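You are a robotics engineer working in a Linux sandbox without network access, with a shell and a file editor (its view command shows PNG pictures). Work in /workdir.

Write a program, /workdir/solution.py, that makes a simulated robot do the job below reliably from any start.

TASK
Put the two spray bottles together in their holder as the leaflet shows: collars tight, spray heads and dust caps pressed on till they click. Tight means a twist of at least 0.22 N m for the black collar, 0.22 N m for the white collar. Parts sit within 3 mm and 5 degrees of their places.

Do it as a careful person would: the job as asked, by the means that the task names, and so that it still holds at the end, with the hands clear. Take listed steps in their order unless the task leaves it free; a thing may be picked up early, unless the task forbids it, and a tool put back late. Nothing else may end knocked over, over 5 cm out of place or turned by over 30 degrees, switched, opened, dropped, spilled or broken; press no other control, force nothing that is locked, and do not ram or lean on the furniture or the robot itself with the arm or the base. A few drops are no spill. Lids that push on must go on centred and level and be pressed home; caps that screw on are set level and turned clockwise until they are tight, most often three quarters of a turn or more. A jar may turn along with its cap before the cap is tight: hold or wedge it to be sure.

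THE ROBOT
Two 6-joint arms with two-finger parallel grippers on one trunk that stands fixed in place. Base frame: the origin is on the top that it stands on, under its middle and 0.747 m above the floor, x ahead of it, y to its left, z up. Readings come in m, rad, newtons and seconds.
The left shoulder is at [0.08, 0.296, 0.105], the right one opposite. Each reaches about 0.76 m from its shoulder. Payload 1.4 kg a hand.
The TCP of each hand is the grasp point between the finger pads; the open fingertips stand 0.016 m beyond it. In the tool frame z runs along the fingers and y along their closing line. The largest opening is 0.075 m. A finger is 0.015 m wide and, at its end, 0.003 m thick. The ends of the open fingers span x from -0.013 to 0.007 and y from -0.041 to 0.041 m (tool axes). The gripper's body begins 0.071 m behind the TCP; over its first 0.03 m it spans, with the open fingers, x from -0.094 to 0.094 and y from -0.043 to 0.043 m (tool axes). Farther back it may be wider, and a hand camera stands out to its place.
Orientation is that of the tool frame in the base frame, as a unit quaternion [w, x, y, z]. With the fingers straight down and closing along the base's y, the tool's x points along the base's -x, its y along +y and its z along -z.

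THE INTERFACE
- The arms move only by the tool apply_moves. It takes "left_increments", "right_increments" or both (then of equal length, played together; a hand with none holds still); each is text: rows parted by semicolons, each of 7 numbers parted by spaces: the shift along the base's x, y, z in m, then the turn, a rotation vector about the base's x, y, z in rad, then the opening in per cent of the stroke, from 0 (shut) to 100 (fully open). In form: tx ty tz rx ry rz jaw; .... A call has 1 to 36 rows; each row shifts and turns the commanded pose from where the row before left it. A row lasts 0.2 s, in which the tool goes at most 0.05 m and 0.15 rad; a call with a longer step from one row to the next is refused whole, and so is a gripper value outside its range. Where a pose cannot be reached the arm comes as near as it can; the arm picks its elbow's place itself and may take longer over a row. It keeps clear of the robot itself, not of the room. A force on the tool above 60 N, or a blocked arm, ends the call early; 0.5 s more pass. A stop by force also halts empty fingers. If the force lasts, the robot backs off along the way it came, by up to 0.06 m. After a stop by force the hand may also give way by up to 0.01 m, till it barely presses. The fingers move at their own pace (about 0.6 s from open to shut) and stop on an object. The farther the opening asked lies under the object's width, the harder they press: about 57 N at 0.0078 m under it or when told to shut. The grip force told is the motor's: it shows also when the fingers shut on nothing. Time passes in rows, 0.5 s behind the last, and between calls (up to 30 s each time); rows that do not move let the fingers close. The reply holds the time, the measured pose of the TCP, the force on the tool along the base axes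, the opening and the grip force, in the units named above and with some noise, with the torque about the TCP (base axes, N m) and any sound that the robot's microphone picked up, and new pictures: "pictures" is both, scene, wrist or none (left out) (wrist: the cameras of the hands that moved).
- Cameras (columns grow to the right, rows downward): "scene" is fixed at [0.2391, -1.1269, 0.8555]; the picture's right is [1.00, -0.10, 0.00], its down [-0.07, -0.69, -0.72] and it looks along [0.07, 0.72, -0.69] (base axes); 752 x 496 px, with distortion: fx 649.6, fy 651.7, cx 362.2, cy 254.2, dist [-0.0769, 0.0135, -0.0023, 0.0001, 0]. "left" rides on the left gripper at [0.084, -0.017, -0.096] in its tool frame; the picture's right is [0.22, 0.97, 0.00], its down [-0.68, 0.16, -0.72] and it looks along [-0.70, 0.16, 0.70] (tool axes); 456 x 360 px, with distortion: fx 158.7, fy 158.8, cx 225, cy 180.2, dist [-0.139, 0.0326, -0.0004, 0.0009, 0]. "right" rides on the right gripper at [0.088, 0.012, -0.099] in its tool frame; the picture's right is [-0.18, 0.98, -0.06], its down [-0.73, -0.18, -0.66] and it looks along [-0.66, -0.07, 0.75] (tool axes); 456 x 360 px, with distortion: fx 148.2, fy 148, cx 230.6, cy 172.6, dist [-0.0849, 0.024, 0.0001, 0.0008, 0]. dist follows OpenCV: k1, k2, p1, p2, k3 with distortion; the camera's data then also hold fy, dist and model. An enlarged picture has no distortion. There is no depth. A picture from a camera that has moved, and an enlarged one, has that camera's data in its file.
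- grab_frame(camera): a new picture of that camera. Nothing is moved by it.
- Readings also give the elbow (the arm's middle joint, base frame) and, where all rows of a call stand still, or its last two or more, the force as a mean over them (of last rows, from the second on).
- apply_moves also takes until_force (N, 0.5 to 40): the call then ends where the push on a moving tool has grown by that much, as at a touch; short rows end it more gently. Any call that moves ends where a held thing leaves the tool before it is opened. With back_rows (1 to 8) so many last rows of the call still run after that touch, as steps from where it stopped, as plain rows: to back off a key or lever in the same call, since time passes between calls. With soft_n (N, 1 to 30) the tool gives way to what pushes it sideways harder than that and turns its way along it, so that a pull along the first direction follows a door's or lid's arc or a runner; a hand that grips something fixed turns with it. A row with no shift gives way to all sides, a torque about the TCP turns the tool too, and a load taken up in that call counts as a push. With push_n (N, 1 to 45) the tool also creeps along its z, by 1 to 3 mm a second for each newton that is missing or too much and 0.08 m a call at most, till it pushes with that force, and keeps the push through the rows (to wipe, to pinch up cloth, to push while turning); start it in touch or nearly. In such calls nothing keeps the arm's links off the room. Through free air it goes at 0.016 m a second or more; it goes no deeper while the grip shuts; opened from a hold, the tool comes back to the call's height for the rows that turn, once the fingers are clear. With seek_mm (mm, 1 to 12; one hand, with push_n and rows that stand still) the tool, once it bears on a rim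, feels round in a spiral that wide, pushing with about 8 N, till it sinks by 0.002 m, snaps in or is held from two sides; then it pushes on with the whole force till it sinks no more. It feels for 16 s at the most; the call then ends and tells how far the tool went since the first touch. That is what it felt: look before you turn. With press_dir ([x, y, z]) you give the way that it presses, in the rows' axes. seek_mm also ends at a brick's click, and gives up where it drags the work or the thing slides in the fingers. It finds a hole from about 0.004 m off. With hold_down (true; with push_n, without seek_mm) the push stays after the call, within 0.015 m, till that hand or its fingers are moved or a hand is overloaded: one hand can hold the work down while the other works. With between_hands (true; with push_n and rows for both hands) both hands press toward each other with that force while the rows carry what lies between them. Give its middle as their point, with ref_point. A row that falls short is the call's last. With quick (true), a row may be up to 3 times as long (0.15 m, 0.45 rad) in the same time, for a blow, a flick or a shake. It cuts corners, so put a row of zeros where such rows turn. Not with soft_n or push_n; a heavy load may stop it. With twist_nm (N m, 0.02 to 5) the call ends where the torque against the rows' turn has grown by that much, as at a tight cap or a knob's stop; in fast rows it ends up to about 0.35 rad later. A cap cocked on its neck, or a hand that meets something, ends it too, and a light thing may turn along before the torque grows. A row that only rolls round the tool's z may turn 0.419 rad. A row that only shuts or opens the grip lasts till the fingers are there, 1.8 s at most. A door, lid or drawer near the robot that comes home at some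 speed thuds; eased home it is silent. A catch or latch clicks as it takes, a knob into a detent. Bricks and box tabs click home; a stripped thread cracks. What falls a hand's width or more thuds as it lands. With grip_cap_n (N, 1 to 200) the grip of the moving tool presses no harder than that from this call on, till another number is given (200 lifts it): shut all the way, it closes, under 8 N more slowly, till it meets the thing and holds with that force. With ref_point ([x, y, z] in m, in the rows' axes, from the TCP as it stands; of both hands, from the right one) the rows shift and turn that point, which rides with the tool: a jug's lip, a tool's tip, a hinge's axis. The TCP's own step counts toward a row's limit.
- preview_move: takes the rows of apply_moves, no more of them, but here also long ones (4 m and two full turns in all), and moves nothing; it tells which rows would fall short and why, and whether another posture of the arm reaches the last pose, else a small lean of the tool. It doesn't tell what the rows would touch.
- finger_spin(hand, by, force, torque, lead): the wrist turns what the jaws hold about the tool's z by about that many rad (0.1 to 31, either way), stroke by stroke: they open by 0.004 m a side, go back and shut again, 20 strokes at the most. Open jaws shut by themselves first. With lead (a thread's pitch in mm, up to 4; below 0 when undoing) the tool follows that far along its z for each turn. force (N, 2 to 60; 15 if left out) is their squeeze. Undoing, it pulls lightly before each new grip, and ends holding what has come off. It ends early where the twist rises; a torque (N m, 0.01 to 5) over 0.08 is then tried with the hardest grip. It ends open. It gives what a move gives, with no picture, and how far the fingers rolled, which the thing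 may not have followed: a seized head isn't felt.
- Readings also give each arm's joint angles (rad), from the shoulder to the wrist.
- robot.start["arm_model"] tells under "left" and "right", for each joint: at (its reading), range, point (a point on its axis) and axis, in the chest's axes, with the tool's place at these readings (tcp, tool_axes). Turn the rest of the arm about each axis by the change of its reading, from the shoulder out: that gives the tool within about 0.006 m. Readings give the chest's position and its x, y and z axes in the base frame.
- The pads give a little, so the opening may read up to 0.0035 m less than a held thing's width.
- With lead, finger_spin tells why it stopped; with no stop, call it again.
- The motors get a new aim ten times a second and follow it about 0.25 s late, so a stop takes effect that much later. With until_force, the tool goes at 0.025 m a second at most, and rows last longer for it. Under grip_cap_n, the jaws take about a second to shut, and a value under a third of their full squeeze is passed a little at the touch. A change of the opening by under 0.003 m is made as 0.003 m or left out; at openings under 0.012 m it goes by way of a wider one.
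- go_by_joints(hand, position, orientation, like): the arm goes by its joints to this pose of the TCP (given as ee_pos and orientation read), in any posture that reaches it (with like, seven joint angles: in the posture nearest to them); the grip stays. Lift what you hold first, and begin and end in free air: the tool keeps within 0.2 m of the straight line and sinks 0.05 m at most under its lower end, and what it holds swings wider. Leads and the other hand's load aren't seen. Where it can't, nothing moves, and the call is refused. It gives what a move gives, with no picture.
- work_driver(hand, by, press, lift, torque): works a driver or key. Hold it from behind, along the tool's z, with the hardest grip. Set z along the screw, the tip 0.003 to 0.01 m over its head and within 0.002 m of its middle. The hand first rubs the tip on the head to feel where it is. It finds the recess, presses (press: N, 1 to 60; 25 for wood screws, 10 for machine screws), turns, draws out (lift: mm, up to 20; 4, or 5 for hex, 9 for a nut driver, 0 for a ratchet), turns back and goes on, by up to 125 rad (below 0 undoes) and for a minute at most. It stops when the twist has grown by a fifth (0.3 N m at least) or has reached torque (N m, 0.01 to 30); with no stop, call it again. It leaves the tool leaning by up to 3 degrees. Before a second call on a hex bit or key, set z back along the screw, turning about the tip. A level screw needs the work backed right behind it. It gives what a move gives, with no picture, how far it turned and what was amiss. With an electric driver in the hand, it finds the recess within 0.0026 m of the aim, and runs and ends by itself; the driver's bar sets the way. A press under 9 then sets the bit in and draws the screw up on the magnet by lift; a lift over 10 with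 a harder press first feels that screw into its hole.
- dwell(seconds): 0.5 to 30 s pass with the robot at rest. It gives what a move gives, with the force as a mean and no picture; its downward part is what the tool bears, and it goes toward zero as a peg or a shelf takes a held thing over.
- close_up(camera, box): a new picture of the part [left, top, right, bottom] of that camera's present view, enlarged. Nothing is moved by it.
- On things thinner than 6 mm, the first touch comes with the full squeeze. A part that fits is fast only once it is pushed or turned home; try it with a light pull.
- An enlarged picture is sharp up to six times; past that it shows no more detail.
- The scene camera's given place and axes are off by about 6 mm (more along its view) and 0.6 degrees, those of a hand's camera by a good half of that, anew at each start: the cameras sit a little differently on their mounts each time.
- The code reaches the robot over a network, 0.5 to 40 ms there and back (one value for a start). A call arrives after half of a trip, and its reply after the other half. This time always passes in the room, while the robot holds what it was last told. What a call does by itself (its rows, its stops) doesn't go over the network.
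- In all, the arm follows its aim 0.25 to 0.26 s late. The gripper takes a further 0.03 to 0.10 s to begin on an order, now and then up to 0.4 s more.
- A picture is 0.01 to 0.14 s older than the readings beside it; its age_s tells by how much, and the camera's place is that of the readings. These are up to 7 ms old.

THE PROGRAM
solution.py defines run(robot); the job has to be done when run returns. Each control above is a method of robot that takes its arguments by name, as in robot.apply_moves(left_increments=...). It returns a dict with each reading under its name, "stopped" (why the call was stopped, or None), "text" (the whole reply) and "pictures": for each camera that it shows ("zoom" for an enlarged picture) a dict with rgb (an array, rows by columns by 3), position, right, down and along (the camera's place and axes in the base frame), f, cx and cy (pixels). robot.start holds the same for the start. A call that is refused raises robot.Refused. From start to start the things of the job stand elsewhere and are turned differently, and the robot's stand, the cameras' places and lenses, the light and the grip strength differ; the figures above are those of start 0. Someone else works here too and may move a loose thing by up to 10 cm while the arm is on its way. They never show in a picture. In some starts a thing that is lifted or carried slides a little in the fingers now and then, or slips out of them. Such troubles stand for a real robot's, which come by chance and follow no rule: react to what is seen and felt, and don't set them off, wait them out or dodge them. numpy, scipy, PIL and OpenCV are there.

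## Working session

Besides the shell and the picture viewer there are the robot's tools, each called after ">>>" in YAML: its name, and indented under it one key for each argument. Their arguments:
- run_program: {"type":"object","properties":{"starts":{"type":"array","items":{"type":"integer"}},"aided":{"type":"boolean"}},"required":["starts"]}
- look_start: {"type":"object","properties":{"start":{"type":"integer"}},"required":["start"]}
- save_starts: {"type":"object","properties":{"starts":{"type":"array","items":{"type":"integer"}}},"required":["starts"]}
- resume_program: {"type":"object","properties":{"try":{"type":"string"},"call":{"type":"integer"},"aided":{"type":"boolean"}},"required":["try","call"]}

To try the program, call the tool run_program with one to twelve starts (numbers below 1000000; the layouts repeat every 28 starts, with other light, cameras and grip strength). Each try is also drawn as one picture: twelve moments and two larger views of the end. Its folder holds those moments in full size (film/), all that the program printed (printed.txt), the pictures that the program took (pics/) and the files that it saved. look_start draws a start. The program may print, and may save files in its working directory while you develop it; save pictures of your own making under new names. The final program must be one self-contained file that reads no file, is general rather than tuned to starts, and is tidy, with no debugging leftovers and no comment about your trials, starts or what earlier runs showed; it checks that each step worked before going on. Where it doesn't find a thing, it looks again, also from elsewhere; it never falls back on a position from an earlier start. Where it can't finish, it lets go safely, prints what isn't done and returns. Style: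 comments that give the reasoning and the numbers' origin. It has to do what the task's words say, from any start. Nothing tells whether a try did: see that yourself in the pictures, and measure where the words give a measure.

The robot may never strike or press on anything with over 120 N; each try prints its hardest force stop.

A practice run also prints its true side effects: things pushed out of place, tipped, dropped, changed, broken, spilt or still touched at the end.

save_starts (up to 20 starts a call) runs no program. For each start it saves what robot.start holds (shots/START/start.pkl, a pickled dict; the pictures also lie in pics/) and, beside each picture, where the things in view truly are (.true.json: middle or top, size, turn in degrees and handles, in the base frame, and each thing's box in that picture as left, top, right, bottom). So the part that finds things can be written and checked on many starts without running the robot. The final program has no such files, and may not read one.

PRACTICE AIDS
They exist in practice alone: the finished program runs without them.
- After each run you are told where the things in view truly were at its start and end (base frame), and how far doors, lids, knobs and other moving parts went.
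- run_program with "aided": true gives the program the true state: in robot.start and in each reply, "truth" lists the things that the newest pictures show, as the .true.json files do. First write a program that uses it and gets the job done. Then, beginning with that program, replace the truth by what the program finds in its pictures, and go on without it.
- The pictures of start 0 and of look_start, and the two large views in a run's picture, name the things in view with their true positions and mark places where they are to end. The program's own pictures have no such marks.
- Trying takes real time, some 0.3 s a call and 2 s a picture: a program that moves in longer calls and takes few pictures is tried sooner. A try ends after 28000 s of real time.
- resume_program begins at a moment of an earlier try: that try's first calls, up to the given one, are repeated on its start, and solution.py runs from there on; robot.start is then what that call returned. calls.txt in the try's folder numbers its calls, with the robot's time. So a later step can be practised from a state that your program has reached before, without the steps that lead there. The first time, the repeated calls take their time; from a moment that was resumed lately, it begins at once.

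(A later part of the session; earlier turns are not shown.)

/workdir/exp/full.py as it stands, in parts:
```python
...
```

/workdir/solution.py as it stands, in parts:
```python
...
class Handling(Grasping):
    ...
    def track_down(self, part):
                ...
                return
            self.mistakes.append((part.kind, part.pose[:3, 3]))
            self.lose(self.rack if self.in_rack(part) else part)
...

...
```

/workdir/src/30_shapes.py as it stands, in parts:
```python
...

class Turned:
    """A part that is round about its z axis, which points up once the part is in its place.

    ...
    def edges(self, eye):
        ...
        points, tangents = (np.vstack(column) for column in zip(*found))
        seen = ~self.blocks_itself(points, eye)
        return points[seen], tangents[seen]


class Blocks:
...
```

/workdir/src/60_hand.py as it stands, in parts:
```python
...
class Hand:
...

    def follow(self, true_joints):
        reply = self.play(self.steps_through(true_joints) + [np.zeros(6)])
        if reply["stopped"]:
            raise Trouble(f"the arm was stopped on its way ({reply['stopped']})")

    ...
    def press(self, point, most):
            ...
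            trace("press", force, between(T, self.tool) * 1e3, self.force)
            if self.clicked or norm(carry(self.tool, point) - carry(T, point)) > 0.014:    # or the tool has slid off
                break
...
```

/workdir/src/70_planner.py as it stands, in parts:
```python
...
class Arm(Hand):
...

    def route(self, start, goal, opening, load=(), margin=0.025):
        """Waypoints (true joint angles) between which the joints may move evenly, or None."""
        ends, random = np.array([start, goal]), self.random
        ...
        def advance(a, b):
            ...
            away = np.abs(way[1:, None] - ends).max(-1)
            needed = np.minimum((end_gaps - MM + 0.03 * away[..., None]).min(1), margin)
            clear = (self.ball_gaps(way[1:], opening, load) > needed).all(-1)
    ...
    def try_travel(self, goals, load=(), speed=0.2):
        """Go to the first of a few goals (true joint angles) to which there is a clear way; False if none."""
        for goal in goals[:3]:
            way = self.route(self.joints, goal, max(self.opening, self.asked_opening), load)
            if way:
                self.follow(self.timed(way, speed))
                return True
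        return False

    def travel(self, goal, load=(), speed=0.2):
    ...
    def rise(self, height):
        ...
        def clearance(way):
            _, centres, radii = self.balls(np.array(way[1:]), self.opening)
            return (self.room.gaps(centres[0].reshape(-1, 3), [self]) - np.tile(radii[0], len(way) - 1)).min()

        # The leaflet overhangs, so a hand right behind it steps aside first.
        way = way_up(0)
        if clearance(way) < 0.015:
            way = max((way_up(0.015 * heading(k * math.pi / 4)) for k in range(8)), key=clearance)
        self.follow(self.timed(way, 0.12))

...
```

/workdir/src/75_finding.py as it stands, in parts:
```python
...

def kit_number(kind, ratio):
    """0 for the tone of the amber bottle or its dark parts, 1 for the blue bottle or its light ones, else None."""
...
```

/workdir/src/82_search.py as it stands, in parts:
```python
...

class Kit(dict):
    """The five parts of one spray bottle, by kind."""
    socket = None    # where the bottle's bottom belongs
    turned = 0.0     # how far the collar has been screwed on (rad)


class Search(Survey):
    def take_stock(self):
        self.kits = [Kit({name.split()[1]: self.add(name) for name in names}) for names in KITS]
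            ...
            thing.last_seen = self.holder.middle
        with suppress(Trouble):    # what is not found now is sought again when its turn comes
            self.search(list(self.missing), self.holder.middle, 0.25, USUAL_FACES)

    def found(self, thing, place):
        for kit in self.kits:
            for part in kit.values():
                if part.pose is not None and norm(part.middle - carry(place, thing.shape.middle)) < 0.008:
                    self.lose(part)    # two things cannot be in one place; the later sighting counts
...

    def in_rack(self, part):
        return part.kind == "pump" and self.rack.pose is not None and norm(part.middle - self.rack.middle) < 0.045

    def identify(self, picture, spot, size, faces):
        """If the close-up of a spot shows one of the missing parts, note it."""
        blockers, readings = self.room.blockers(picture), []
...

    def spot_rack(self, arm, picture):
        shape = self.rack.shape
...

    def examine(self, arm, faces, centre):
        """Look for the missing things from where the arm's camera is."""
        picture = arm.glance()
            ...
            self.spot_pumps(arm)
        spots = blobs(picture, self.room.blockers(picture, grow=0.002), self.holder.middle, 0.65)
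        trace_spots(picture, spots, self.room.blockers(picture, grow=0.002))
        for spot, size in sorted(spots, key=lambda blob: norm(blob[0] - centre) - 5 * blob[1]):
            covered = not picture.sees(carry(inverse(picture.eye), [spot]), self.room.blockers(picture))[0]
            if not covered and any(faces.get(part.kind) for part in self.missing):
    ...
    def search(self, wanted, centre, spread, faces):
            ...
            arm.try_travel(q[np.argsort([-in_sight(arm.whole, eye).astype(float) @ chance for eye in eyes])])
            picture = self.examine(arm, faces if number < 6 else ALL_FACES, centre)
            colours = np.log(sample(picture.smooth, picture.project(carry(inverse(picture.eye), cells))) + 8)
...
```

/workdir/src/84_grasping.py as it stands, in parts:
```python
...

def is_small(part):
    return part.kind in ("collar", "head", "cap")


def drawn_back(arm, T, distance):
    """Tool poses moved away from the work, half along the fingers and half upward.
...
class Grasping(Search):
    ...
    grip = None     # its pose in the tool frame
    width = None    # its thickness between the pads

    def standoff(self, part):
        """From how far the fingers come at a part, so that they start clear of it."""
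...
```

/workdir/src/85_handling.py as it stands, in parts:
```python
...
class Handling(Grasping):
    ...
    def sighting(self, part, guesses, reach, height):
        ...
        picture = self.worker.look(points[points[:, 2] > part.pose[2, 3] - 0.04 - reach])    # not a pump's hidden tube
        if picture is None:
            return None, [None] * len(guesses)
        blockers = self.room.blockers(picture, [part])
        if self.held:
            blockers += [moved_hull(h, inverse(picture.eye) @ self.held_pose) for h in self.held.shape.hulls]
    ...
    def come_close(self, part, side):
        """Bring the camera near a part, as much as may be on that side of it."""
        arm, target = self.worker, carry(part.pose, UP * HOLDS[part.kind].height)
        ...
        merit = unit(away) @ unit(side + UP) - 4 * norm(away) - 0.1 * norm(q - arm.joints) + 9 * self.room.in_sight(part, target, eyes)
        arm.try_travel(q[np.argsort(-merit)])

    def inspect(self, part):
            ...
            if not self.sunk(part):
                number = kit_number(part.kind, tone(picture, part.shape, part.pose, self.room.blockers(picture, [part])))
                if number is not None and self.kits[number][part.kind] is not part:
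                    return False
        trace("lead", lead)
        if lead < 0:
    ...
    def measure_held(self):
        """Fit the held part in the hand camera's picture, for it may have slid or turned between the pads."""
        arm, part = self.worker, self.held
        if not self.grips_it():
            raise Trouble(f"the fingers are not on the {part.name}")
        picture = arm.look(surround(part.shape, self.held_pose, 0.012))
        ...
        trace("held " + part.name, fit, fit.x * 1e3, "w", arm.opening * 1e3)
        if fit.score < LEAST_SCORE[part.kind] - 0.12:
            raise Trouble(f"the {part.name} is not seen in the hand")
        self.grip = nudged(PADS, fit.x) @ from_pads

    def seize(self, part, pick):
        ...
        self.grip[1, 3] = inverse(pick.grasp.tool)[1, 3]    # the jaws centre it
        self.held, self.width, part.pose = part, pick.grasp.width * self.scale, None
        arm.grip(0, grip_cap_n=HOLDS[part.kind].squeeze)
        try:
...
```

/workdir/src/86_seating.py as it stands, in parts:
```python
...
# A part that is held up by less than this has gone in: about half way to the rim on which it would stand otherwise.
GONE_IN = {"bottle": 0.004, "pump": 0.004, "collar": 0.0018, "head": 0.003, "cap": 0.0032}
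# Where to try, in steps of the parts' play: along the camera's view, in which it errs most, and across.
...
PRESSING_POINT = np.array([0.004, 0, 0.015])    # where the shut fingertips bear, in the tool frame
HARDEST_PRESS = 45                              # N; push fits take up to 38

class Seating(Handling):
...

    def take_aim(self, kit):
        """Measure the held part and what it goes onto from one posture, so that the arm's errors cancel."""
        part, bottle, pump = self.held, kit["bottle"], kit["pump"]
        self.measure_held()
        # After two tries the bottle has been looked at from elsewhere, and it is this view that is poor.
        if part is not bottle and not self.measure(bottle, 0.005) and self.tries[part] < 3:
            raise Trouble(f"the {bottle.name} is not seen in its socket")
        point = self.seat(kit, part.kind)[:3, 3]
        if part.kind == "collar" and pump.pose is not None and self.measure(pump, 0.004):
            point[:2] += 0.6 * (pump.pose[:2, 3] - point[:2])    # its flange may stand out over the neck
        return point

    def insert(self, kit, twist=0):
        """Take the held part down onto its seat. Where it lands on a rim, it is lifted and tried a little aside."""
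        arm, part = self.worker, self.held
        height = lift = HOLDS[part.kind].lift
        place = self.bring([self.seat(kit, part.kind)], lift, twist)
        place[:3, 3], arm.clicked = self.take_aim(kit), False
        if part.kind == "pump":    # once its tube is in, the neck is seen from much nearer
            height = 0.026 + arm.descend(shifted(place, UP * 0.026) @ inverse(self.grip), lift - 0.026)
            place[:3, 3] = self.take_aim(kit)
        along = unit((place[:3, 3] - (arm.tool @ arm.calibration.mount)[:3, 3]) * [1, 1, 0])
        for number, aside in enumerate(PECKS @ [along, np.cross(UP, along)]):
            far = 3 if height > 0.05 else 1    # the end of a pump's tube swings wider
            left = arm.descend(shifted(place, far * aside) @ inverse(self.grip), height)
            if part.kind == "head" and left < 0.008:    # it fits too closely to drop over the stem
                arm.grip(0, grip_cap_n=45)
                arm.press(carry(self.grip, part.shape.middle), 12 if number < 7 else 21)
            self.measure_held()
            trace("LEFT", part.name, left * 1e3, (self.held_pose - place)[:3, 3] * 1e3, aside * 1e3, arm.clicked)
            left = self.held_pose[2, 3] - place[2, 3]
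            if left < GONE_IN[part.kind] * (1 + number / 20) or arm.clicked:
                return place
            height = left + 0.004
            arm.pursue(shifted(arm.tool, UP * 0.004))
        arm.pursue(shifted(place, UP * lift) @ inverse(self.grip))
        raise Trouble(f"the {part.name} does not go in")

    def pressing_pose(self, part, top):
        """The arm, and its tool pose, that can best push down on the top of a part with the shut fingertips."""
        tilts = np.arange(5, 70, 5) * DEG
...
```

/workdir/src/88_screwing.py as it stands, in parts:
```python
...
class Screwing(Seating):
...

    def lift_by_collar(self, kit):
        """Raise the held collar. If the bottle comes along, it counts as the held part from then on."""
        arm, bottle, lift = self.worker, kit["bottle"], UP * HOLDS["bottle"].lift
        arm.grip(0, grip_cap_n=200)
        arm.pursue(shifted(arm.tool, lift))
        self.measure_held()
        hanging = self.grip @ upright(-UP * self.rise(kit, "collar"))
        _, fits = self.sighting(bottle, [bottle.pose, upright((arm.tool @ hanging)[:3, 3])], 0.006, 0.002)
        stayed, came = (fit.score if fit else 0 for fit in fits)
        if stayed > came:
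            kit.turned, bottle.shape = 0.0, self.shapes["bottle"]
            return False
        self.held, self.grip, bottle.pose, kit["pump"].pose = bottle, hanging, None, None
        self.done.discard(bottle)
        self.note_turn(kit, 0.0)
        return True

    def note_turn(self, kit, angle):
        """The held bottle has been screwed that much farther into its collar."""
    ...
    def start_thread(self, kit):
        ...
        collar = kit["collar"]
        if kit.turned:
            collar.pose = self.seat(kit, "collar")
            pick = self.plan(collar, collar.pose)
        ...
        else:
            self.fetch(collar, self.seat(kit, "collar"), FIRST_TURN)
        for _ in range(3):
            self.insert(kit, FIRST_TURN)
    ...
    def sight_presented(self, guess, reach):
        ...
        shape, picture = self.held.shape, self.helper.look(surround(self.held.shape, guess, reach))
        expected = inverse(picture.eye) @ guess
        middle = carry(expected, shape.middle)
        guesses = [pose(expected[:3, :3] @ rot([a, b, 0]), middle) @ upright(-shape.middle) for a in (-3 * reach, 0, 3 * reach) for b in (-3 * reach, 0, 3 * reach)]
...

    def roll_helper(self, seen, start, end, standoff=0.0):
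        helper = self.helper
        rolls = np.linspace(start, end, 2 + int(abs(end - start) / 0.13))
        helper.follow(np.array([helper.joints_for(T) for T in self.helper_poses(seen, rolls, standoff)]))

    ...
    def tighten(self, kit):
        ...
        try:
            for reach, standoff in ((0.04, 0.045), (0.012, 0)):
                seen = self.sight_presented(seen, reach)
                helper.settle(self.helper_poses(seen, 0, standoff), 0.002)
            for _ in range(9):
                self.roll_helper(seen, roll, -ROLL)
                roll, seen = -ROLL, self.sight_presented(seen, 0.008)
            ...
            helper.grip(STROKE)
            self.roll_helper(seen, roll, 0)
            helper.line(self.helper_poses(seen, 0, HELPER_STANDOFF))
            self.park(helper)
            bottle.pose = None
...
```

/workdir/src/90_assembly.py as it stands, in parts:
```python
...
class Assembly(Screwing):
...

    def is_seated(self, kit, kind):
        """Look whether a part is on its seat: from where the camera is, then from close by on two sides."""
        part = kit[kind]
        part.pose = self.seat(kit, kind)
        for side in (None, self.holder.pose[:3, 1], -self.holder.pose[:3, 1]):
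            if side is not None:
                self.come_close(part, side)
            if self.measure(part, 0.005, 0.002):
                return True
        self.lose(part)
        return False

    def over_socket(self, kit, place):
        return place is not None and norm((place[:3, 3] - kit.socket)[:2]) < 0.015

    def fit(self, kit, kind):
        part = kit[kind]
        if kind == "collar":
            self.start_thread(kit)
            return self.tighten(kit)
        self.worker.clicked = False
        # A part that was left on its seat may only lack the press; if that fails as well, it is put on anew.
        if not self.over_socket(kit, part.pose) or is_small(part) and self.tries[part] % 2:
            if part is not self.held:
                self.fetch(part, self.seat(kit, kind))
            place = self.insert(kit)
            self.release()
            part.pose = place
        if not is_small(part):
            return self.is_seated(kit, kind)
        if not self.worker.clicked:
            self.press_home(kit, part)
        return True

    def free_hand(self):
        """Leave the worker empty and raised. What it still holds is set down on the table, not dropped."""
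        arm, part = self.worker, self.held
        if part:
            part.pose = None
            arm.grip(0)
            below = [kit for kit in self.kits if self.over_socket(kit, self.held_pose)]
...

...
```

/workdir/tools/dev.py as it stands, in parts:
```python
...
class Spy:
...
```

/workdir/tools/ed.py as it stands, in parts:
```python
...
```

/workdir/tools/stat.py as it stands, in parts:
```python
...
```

```bash
cd /workdir && cp -r src /tmp/src_ctx6
cat > /tmp/e.py <<'E'
exec(open('/workdir/tools/ed.py').read())
sub('30','''        seen = ~self.blocks_itself(points, eye)
        return points[seen], tangents[seen]
''','''        seen = ~self.blocks_itself(points, eye)
        seen[seen] = evenly(points[seen], eye)
        return points[seen], tangents[seen]
''')
sub('30','''class Turned:
''','''def evenly(points, eye):
    """A choice of the points that the eye sees about a millimetre apart.

    Rings seen edge-on crowd into one short line, which would make any straight edge look like a part.
    """
    flat = unit(points - eye) * norm(eye)
    crowd = (cdist(flat, flat) < 1.2 * MM).sum(1)
    return np.arange(len(points)) * 0.618 % 1 * crowd < 3    # steps of the golden ratio leave no clumps


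class Turned:
''')
sub('60','''    def follow(self, true_joints):
''','''    def follow(self, true_joints):
        if not np.isfinite(true_joints).all():
            raise Trouble("a pose is out of reach")
''')
sub('70','''        for goal in goals[:3]:
            way = self.route(self.joints, goal, max(self.opening, self.asked_opening), load)
            if way:
                self.follow(self.timed(way, speed))
                return True
        return False
''','''        for margin in (0.025, 0.012):
            for goal in goals[:3]:
                way = self.route(self.joints, goal, max(self.opening, self.asked_opening), load, margin)
                if way:
                    trace("margin", margin) if margin < 0.02 else None
                    self.follow(self.timed(way, speed))
                    return True
        return False
''')
sub('70','load=(), margin=0.025):\n        """Waypoints','load, margin):\n        """Waypoints')
sub('70','(end_gaps - MM + 0.03 * away[..., None])','(end_gaps - MM + 1.2 * margin * away[..., None])')
sub('70','''            _, centres, radii = self.balls(np.array(way[1:]), self.opening)
            return (self.room.gaps(centres[0].reshape(-1, 3), [self]) - np.tile(radii[0], len(way) - 1)).min()

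        # The leaflet overhangs, so a hand right behind it steps aside first.
        way = way_up(0)
        if clearance(way) < 0.015:
            way = max((way_up(0.015 * heading(k * math.pi / 4)) for k in range(8)), key=clearance)
''','''            _, centres, radii = self.balls(np.array(way), self.opening)
            return (self.room.gaps(centres[0].reshape(-1, 3), [self]) - np.tile(radii[0], len(way))).min()

        # The leaflet overhangs, so a hand right behind it steps aside first.
        ways = [way for way in map(way_up, [0, *0.015 * heading(np.arange(8) * math.pi / 4)]) if len(way) > 1]
        if not ways:
            raise Trouble(f"the {self.side} hand cannot go up")
        way = ways[0]
        if clearance(way[1:]) < min(0.015, clearance(way[:1]) - MM):
            way = max(ways, key=lambda way: clearance(way[1:]))
''')
sub('75','''def kit_number(kind, ratio):''','''def kit_number(kind, ratio):''')
s=open('/workdir/src/82_search.py').read()
a=s.index('    def identify');b=s.index('    def spot_rack')
s=s[:a]+'''    def coloured_like(self, picture, kind, place, blockers):
        """Which of the two parts of that kind has the colour seen at that place on the table; None if neither."""
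        number = kit_number(kind, tone(picture, self.shapes["turret" if kind == "pump" else kind], place, blockers))
        return None if number is None else self.kits[number][kind]

    def readings(self, picture, spot, size, parts, faces, blockers):
        """As which of the parts, or their fellows in the other kit, a spot can be read: (merit, part, fit) for each way."""
        for shape, kind in {part.shape: part.kind for part in parts}.items():
            for face in faces.get(kind, ()):
                reach = 0.012 + 0.3 * size + 0.2 * (shape.top - shape.bottom)
                fit = fit_resting(picture, shape, resting_poses(shape, spot, face), blockers, reach, 0.003, 2)
                if fit and fit.score > LEAST_SCORE[kind] and fit.share > 0.75 and abs(fit.x[2]) < 0.008:
                    part = self.coloured_like(picture, kind, fit.pose, blockers)
                    if part and sum(p is part and norm(at - fit.pose[:3, 3]) < 0.015 for p, at in self.mistakes) < 2:
                        # A small outline may suit a piece of a larger thing, so length counts as well.
                        yield (fit.score - 0.25) * (len(fit.support) * shape.spacing) ** 0.4, part, fit

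    def identify(self, picture, spot, size, faces, doubted):
        """If the close-up of a spot shows one of the missing parts, and suits no other part better, note it."""
        blockers = self.room.blockers(picture, doubted)
        trace_blob(self, picture, spot, size, blockers)
        found = list(self.readings(picture, spot, size, self.missing, faces, blockers))
        if any(part in self.missing for _, part, _ in found):
            kinds = {part.kind for part in self.missing}
            found += self.readings(picture, spot, size, [part for part in self.kits[0].values() if part.kind not in kinds], faces, blockers)
            _, part, fit = max(found, key=lambda reading: reading[0])
            trace("is " + part.name, fit)
            if part in self.missing:
                self.found(part, fit.pose)

'''+s[b:]
open('/workdir/src/82_search.py','w').write(s)
sub('82','''norm(part.middle - carry(place, thing.shape.middle)) < 0.008:''','''part.shape.distance(carry(inverse(part.pose) @ place, thing.shape.middle)) < 0.002:''')
sub('82','''    def examine(self, arm, faces, centre):
        """Look for the missing things from where the arm's camera is."""''','''    def examine(self, arm, faces, centre, doubted):
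        """Look for the missing things from where the arm's camera is, also at the places of the doubted ones."""''')
sub('82','''blobs(picture, self.room.blockers(picture, grow=0.002), self''','''blobs(picture, self.room.blockers(picture, doubted, 0.002), self''')
sub('82','''[spot]), self.room.blockers(picture))[0]''','''[spot]), self.room.blockers(picture, doubted))[0]''')
sub('82','''spot, size, faces)
        return picture''','''spot, size, faces, doubted)
        return picture''')
sub('82','''            picture = self.examine(arm, faces if number < 6 else ALL_FACES, centre)''','''            # What does not turn up may lie on another face, or have been taken for another part.
            doubted = [part for part in room.placed() if number >= 4 and is_small(part) and part.middle[2] < 0.03]
            picture = self.examine(arm, faces if number < 6 else ALL_FACES, centre, doubted)''')
sub('84','''def is_small(part):
    return part.kind in ("collar", "head", "cap")


''','')
sub('82','''class Kit(dict):''','''def is_small(part):
    return part.kind in ("collar", "head", "cap")


class Kit(dict):''')
sub('84','''    width = None    # its thickness between the pads
''','''    width = None    # its thickness between the pads
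    landing = None  # the tool's pose when that part met its seat, for as long as it may have caught there
''')
sub('85','''                number = kit_number(part.kind, tone(picture, part.shape, part.pose, self.room.blockers(picture, [part])))
                if number is not None and self.kits[number][part.kind] is not part:
                    return False
''','''                if self.coloured_like(picture, part.kind, part.pose, self.room.blockers(picture, [part])) not in (part, None):
                    return False
''')
sub('85','''as much as may be on that side of it."""''','''as much as may be on that side of it; False if it cannot get there."""''')
sub('85','''        arm.try_travel(q[np.argsort(-merit)])''','''        return arm.try_travel(q[np.argsort(-merit)])''')
sub('85','''for it may have slid or turned between the pads."""''','''for it may have slid or turned between the pads.

        Returns whether the picture bears it out. If it does not, the part is taken to sit as it did.
        """''')
sub('85','''        if fit.score < LEAST_SCORE[part.kind] - 0.12:
            raise Trouble(f"the {part.name} is not seen in the hand")
        self.grip = nudged(PADS, fit.x) @ from_pads
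''','''        if fit.score < LEAST_SCORE[part.kind] - (0.08 if fit is slid else 0.15):
            return False
        self.grip = nudged(PADS, fit.x) @ from_pads
        return True
''')
sub('85','''        self.held, self.width, part.pose = part, pick.grasp.width * self.scale, None
''','''        self.held, self.width, self.landing, part.pose = part, pick.grasp.width * self.scale, None, None
''')
sub('85','''        try:
            self.measure_held()
        except Trouble:
            self.release()
            raise
''','''        if not (self.grips_it() and self.measure_held()):
            self.release()
            raise Trouble(f"the fingers have not got the {part.name}")
''')
sub('86','''        self.measure_held()
        # After two tries''','''        if not self.measure_held() and self.tries[part] < 3:
            raise Trouble(f"the {part.name} is not seen in the hand")
        # After two tries''')
s=open('/workdir/src/86_seating.py').read()
a=s.index('    def take_aim');b=s.index('    def pressing_pose')
s=s[:a]+'''    def take_aim(self, kit):
        """Measure the held part and what it goes onto from one posture, so that the arm's errors cancel."""
        part, bottle, pump = self.held, kit["bottle"], kit["pump"]
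        seen = {part: self.measure_held()}
        if part is not bottle:
            seen[bottle] = self.measure(bottle, 0.005)
        # By the third try both have been looked at from elsewhere, and it is this view that is poor.
        if not all(seen.values()) and self.tries[part] < 3:
            raise Trouble(f"the {min(seen, key=seen.get).name} is not seen where it should be")
        point = self.seat(kit, part.kind)[:3, 3]
        if part.kind == "collar" and pump.pose is not None and self.measure(pump, 0.004):
            point[:2] += 0.6 * (pump.pose[:2, 3] - point[:2])    # its flange may stand out over the neck
        return point

    def has_caught(self, kit, lift):
        """Raise the held part from where it has landed, and see whether the bottle comes along."""
        bottle = kit["bottle"]
        self.worker.settle(shifted(self.landing, UP * lift), 0.002)
        _, fits = self.sighting(bottle, [bottle.pose, shifted(bottle.pose, UP * lift)], 0.006, 0.002)
        fit = best_fit(filter(None, fits))
        if fit and fit.pose[2, 3] - bottle.pose[2, 3] < 0.4 * lift:
            self.landing = None
        trace("caught", self.landing is not None)
        return self.landing is not None

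    def push_head(self, kit):
        """A head fits too closely to drop over the stem, so it is pushed. Returns whether the stem has taken it."""
        arm, point = self.worker, carry(self.grip, self.held.shape.middle)
        arm.grip(0, grip_cap_n=45)
        arm.press(point, 9)    # beside the stem, a harder push would tilt it between the pads
        if not arm.clicked:
            if not self.has_caught(kit, HOLDS["head"].lift):
                return False
            arm.descend(self.landing, HOLDS["head"].lift)
            arm.press(point, 21)    # beyond this the joints' play gives way with a jerk
        return True

    def insert(self, kit, twist=0):
        """Take the held part down onto its seat. Where it lands on a rim, it is lifted and tried a little aside."""
        arm, part = self.worker, self.held
        height = lift = HOLDS[part.kind].lift
        place = self.bring([self.seat(kit, part.kind)], lift, twist)
        place[:3, 3], arm.clicked = self.take_aim(kit), False
        if part.kind == "pump":    # once its tube is in, the neck is seen from much nearer
            height = 0.026 + arm.descend(shifted(place, UP * 0.026) @ inverse(self.grip), lift - 0.026)
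            place[:3, 3] = self.take_aim(kit)
        along = unit((place[:3, 3] - (arm.tool @ arm.calibration.mount)[:3, 3]) * [1, 1, 0])
        for number, aside in enumerate(PECKS @ [along, np.cross(UP, along)]):
            far = 3 if height > 0.05 else 1    # the end of a pump's tube swings wider
            left = arm.descend(shifted(place, far * aside) @ inverse(self.grip), height)
            self.landing = arm.tool if part.kind in ("collar", "head") and left < 0.009 else None
            if part.kind != "pump" or left > 0.01:    # too little shows of a pump in its bottle
                self.measure_held()
            trace("LEFT", part.name, left * 1e3, (self.held_pose - place)[:3, 3] * 1e3, aside * 1e3, arm.clicked)
            left = self.held_pose[2, 3] - place[2, 3]
            if arm.clicked or left < GONE_IN[part.kind] * (1 + number / 20):
                self.landing = arm.tool
                if part.kind != "head" or arm.clicked or self.push_head(kit):
                    return place
            height = left + 0.004
            arm.pursue(shifted(arm.tool, UP * (place[2, 3] + height - self.held_pose[2, 3])))
        raise Trouble(f"the {part.name} does not go in")

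'''+s[b:]
open('/workdir/src/86_seating.py','w').write(s)
sub('86','"head": 0.003, "cap"','"head": 0.008, "cap"')
sub('86','HARDEST_PRESS = 45                              # N; push fits take up to 38','HARDEST_PRESS = 54                              # N; a fifth is lost in the joints, and push fits take up to 38')
sub('60','> 0.014:    # or','> 0.016:    # or')
s=open('/workdir/src/88_screwing.py').read()
a=s.index('    def lift_by_collar');b=s.index('    def note_turn')
s=s[:a]+'''    def lift_by_collar(self, kit):
        """Raise the held collar. If the bottle comes along, it counts as the held part from then on."""
        bottle = kit["bottle"]
        self.worker.grip(0, grip_cap_n=200)
        self.landing = self.worker.tool
        if not self.has_caught(kit, HOLDS["bottle"].lift):
            kit.turned, bottle.shape = 0.0, self.shapes["bottle"]
            return False
        self.measure_held()
        self.held, self.grip = bottle, self.grip @ upright(-UP * self.rise(kit, "collar"))
        self.landing = bottle.pose = kit["pump"].pose = None
        self.done.discard(bottle)
        self.note_turn(kit, 0.0)
        return True

'''+s[b:]
open('/workdir/src/88_screwing.py','w').write(s)
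sub('88','''        if kit.turned:
            collar.pose''','''        if collar is not self.held and (kit.turned or kit.lies_under(collar.pose)):
            collar.pose''')
sub('88','''        else:
            self.fetch(collar''','''        elif collar is not self.held:
            self.fetch(collar''')
sub('82','''screwed on (rad)
''','''screwed on (rad)

    def lies_under(self, place):
        return place is not None and norm((place[:3, 3] - self.socket)[:2]) < 0.015
''')
sub('88','''        try:
            for reach, standoff in ((0.04, 0.045), (0.012, 0)):
                seen = self.sight_presented(seen, reach)
                helper.settle(self.helper_poses(seen, 0, standoff), 0.002)
''','''        way_in = [helper.joints]
        try:
            for reach, standoff in ((0.04, 0.045), (0.012, 0)):
                seen = self.sight_presented(seen, reach)
                helper.settle(self.helper_poses(seen, 0, standoff), 0.002)
                way_in.append(helper.joints)
''')
sub('88','''            self.roll_helper(seen, roll, 0)
            helper.line(self.helper_poses(seen, 0, HELPER_STANDOFF))
''','''            with suppress(Trouble):
                if roll:
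                    self.roll_helper(seen, roll, 0)
            helper.follow(helper.timed([helper.joints, *way_in[::-1]], 0.08))
''')
sub('88','''        expected = inverse(picture.eye) @ guess
        middle = carry(expected, shape.middle)''','''        if picture is None:
            raise Trouble(f"the {self.helper.side} camera does not face the {self.held.name}")
        expected = inverse(picture.eye) @ guess
        middle = carry(expected, shape.middle)''')
sub('88','''start, end, standoff=0.0):''','''start, end):''')
sub('88','''self.helper_poses(seen, rolls, standoff)]''','''self.helper_poses(seen, rolls)]''')
s=open('/workdir/src/90_assembly.py').read()
a=s.index('    def is_seated');b=s.index('    def next_step')
s=s[:a]+'''    def is_seated(self, kit, kind):
        """Look whether a part is on its seat. It counts as gone only if close views from both sides do not show it."""
        part = kit[kind]
        part.pose = self.seat(kit, kind)
        for side in (None, self.holder.pose[:3, 1], -self.holder.pose[:3, 1]):
            if side is not None and not self.come_close(part, side) or self.measure(part, 0.005, 0.002):
                return True
        self.lose(part)
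        return False

    def fit(self, kit, kind):
        part = kit[kind]
        if kind == "collar":
            self.start_thread(kit)
            return self.tighten(kit)
        self.worker.clicked = False
        # A part that was left on its seat may only lack the press. A cap for which that fails as well is put on anew.
        if not kit.lies_under(part.pose) or kind == "cap" and self.tries[part] % 2:
            if part is not self.held:
                self.fetch(part, self.seat(kit, kind))
            place = self.insert(kit)
            self.release()
            part.pose = place
        elif is_small(part) and not self.is_seated(kit, kind):
            return False
        if not is_small(part):
            return self.is_seated(kit, kind)
        if not self.worker.clicked:
            self.press_home(kit, part)
        return True

    def back_out(self):
        """After trouble, take the held part clear of its seat. Returns whether it is still in the hand and free."""
        arm, part = self.worker, self.held
        kit, part.pose = self.kit_of(part), None
        arm.grip(0)
        if not kit.lies_under(self.held_pose):
            return arm.opening > 0.003
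        # Over a socket, fingers that have lost their part may have shut on what stands there.
        if not self.grips_it():
            return False
        if is_small(part) and self.landing is not None:    # it might take the bottle along
            arm.pursue(self.landing)
            return False
        short = self.seat(kit, part.kind)[2, 3] + HOLDS[part.kind].lift - self.held_pose[2, 3]
        arm.pursue(shifted(arm.tool, UP * max(short, 0)))
        return True

    def free_hand(self):
        """Leave the worker empty and raised. What it still holds is set down, not dropped."""
        arm, part = self.worker, self.held
        with suppress(Trouble):
            if part and self.back_out():
                self.set_down(self.free_places(part, 30, 0.3))
        if self.held:
            kit, part.pose, self.held = self.kit_of(part), self.held_pose, None
            arm.relax()
            arm.grip(self.width + 0.008)
            if kit.lies_under(part.pose):
                part.pose = self.seat(kit, part.kind)
            else:
                self.lose(part)
        arm.rise(0.14)

    def review(self):
        """See whether the bottles, and the pumps that nothing covers yet, are still in their places."""
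        for kit in self.kits:
            bare = not kit.turned and not kit.lies_under(kit["collar"].pose)
            for part in [kit["bottle"]] + [kit["pump"]] * bare:
                if part in self.done and not (kit["bottle"] in self.done and self.is_seated(kit, part.kind)):
                    self.done.discard(part)
                    self.lose(part)

    def recover(self):
        """A part that is still well in the hand gets a second go. Otherwise take a fresh look at things."""
        if not (self.held and self.tries[self.held] < 2 and self.back_out() and self.grips_it() and self.measure_held()):
            self.free_hand()
            self.review()

'''+s[b:]
open('/workdir/src/90_assembly.py','w').write(s)
sub('90','''                with suppress(Trouble):
                    self.free_hand()
                    self.review()
''','''                with suppress(Trouble):
                    self.recover()
''')
sub('82','''    def in_rack(self, part):''','''    def kit_of(self, part):
        return next(kit for kit in self.kits if part in kit.values())

    def in_rack(self, part):''')
E
python /tmp/e.py && cat >> tools/dev.py <<'E'
_D.blobs=[];_D.cap=2300
def trace_blob(job,picture,spot,size,blockers):
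    if _D.save and len(_D.blobs)<150: _D.blobs.append((_D.calls,picture,spot,size,blockers,job.scale,dict(_D.truth)))
E
python - <<'E'
s=open('/workdir/tools/dev.py').read()
s=s.replace("_D.calls+=1; r=","_D.calls+=1\n            if _D.calls>_D.cap or time.time()-_D.t0>3900: raise TimeoutError('CAP')\n            r=")
s=s.replace("except Exception: print('CRASH',traceback.format_exc())","except TimeoutError: print('CAPPED')\n        except Exception: print('CRASH',traceback.format_exc())\n        dump(_D.blobs,'blobs.pkl')")
open('/workdir/tools/dev.py','w').write(s)
E
python tools/build.py exp/full.py
```

```text
(no output)
```

```bash
cd /workdir && cat > /tmp/e.py <<'E'
exec(open('/workdir/tools/ed.py').read())
s=open('/workdir/src/90_assembly.py').read()
a=s.index('    def is_seated');b=s.index('    def fit(')
m=s[a:b];open('/workdir/src/90_assembly.py','w').write(s[:a]+s[b:])
sub('86','    def take_aim',m+'    def take_aim')
sub('88','(kit.turned or kit.lies_under(collar.pose))','(kit.turned or kit.lies_under(collar.pose) and self.is_seated(kit, "collar"))')
sub('88','self.note_turn(kit, 0.0)','self.note_turn(kit, DEG)')
sub('85','self.mistakes.append((part.kind,','self.mistakes.append((part,')
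sub('90','''        # A part that was left on its seat may only lack the press. A cap for which that fails as well is put on anew.
        if not kit.lies_under(part.pose) or kind == "cap" and self.tries[part] % 2:
''','''        if not kit.lies_under(part.pose):    # one that was left on its seat may only lack the press
''')
sub('90','''        part = kit[kind]
        if kind == "collar":''','''        part = kit[kind]
        if self.held not in (part, None):
            self.free_hand()
        if kind == "collar":''')
E
python /tmp/e.py; sed -i "s/elif w\[1\]=='draw'/elif w[1]=='margin': o.append('m')\n        elif w[1]=='caught': o.append('c' if w[2]=='True' else 'n')\n        elif w[1]=='draw'/" tools/sum.py; python tools/build.py exp/full.py; python -m pyflakes solution.py 2>&1 | head -5
cat > /tmp/a.py <<'E'
exec(open('/workdir/tools/lib.py').read())
import collections
r=collections.defaultdict(list)
for n in (8,24,1,3):
    S,views,tr=undump(f'runs/025_start{n}/d.pkl');sh=make_shapes(S.scale)
    for name,p,q,lag in views:
        t=[t for t in S.room.things if t.name==name][0]
        if t.pose is None or p is None or t.kind not in('bottle','pump','collar','head','cap'): continue
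        flip=pose(about(0,math.pi),2*sh[t.kind].middle);o=[]
        for ev in (lambda p,e:np.ones(len(p),bool),None):
            keep=evenly
            if ev: evenly=ev
            f=best_fit(filter(None,[fit_resting(p,sh[t.kind],[g],S.room.blockers(p,[t]),.014,.002) for g in [t.pose]+[t.pose@flip]*(t.kind=='cap')]));evenly=keep;o.append(f.score if f else 0)
        r[t.kind].append(o)
for k,v in r.items(): v=np.array(v);print(k,len(v),np.percentile(v,[10,50],axis=0).T.round(2).tolist())
E
python /tmp/a.py
```

```text
python3.13: No module named pyflakesTraceback (most recent call last):
  File "/tmp/a.py", line 5, in <module>
    S,views,tr=undump(f'runs/025_start{n}/d.pkl');sh=make_shapes(S.scale)
                                                                 ^^^^^^^
AttributeError: 'Search' object has no attribute 'scale'. Did you mean: 'scene'?
```

```bash
cd /workdir && sed -i 's/make_shapes(S.scale)/make_shapes(S.worker.calibration.scale)/' /tmp/a.py && python /tmp/a.py 2>&1 | tail -8
```

```text
bottle 20 [[0.41, 0.51], [0.41, 0.52]]
pump 24 [[0.61, 0.69], [0.62, 0.7]]
collar 21 [[0.55, 0.6], [0.57, 0.61]]
head 14 [[0.67, 0.72], [0.69, 0.74]]
cap 18 [[0.56, 0.67], [0.58, 0.66]]
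```

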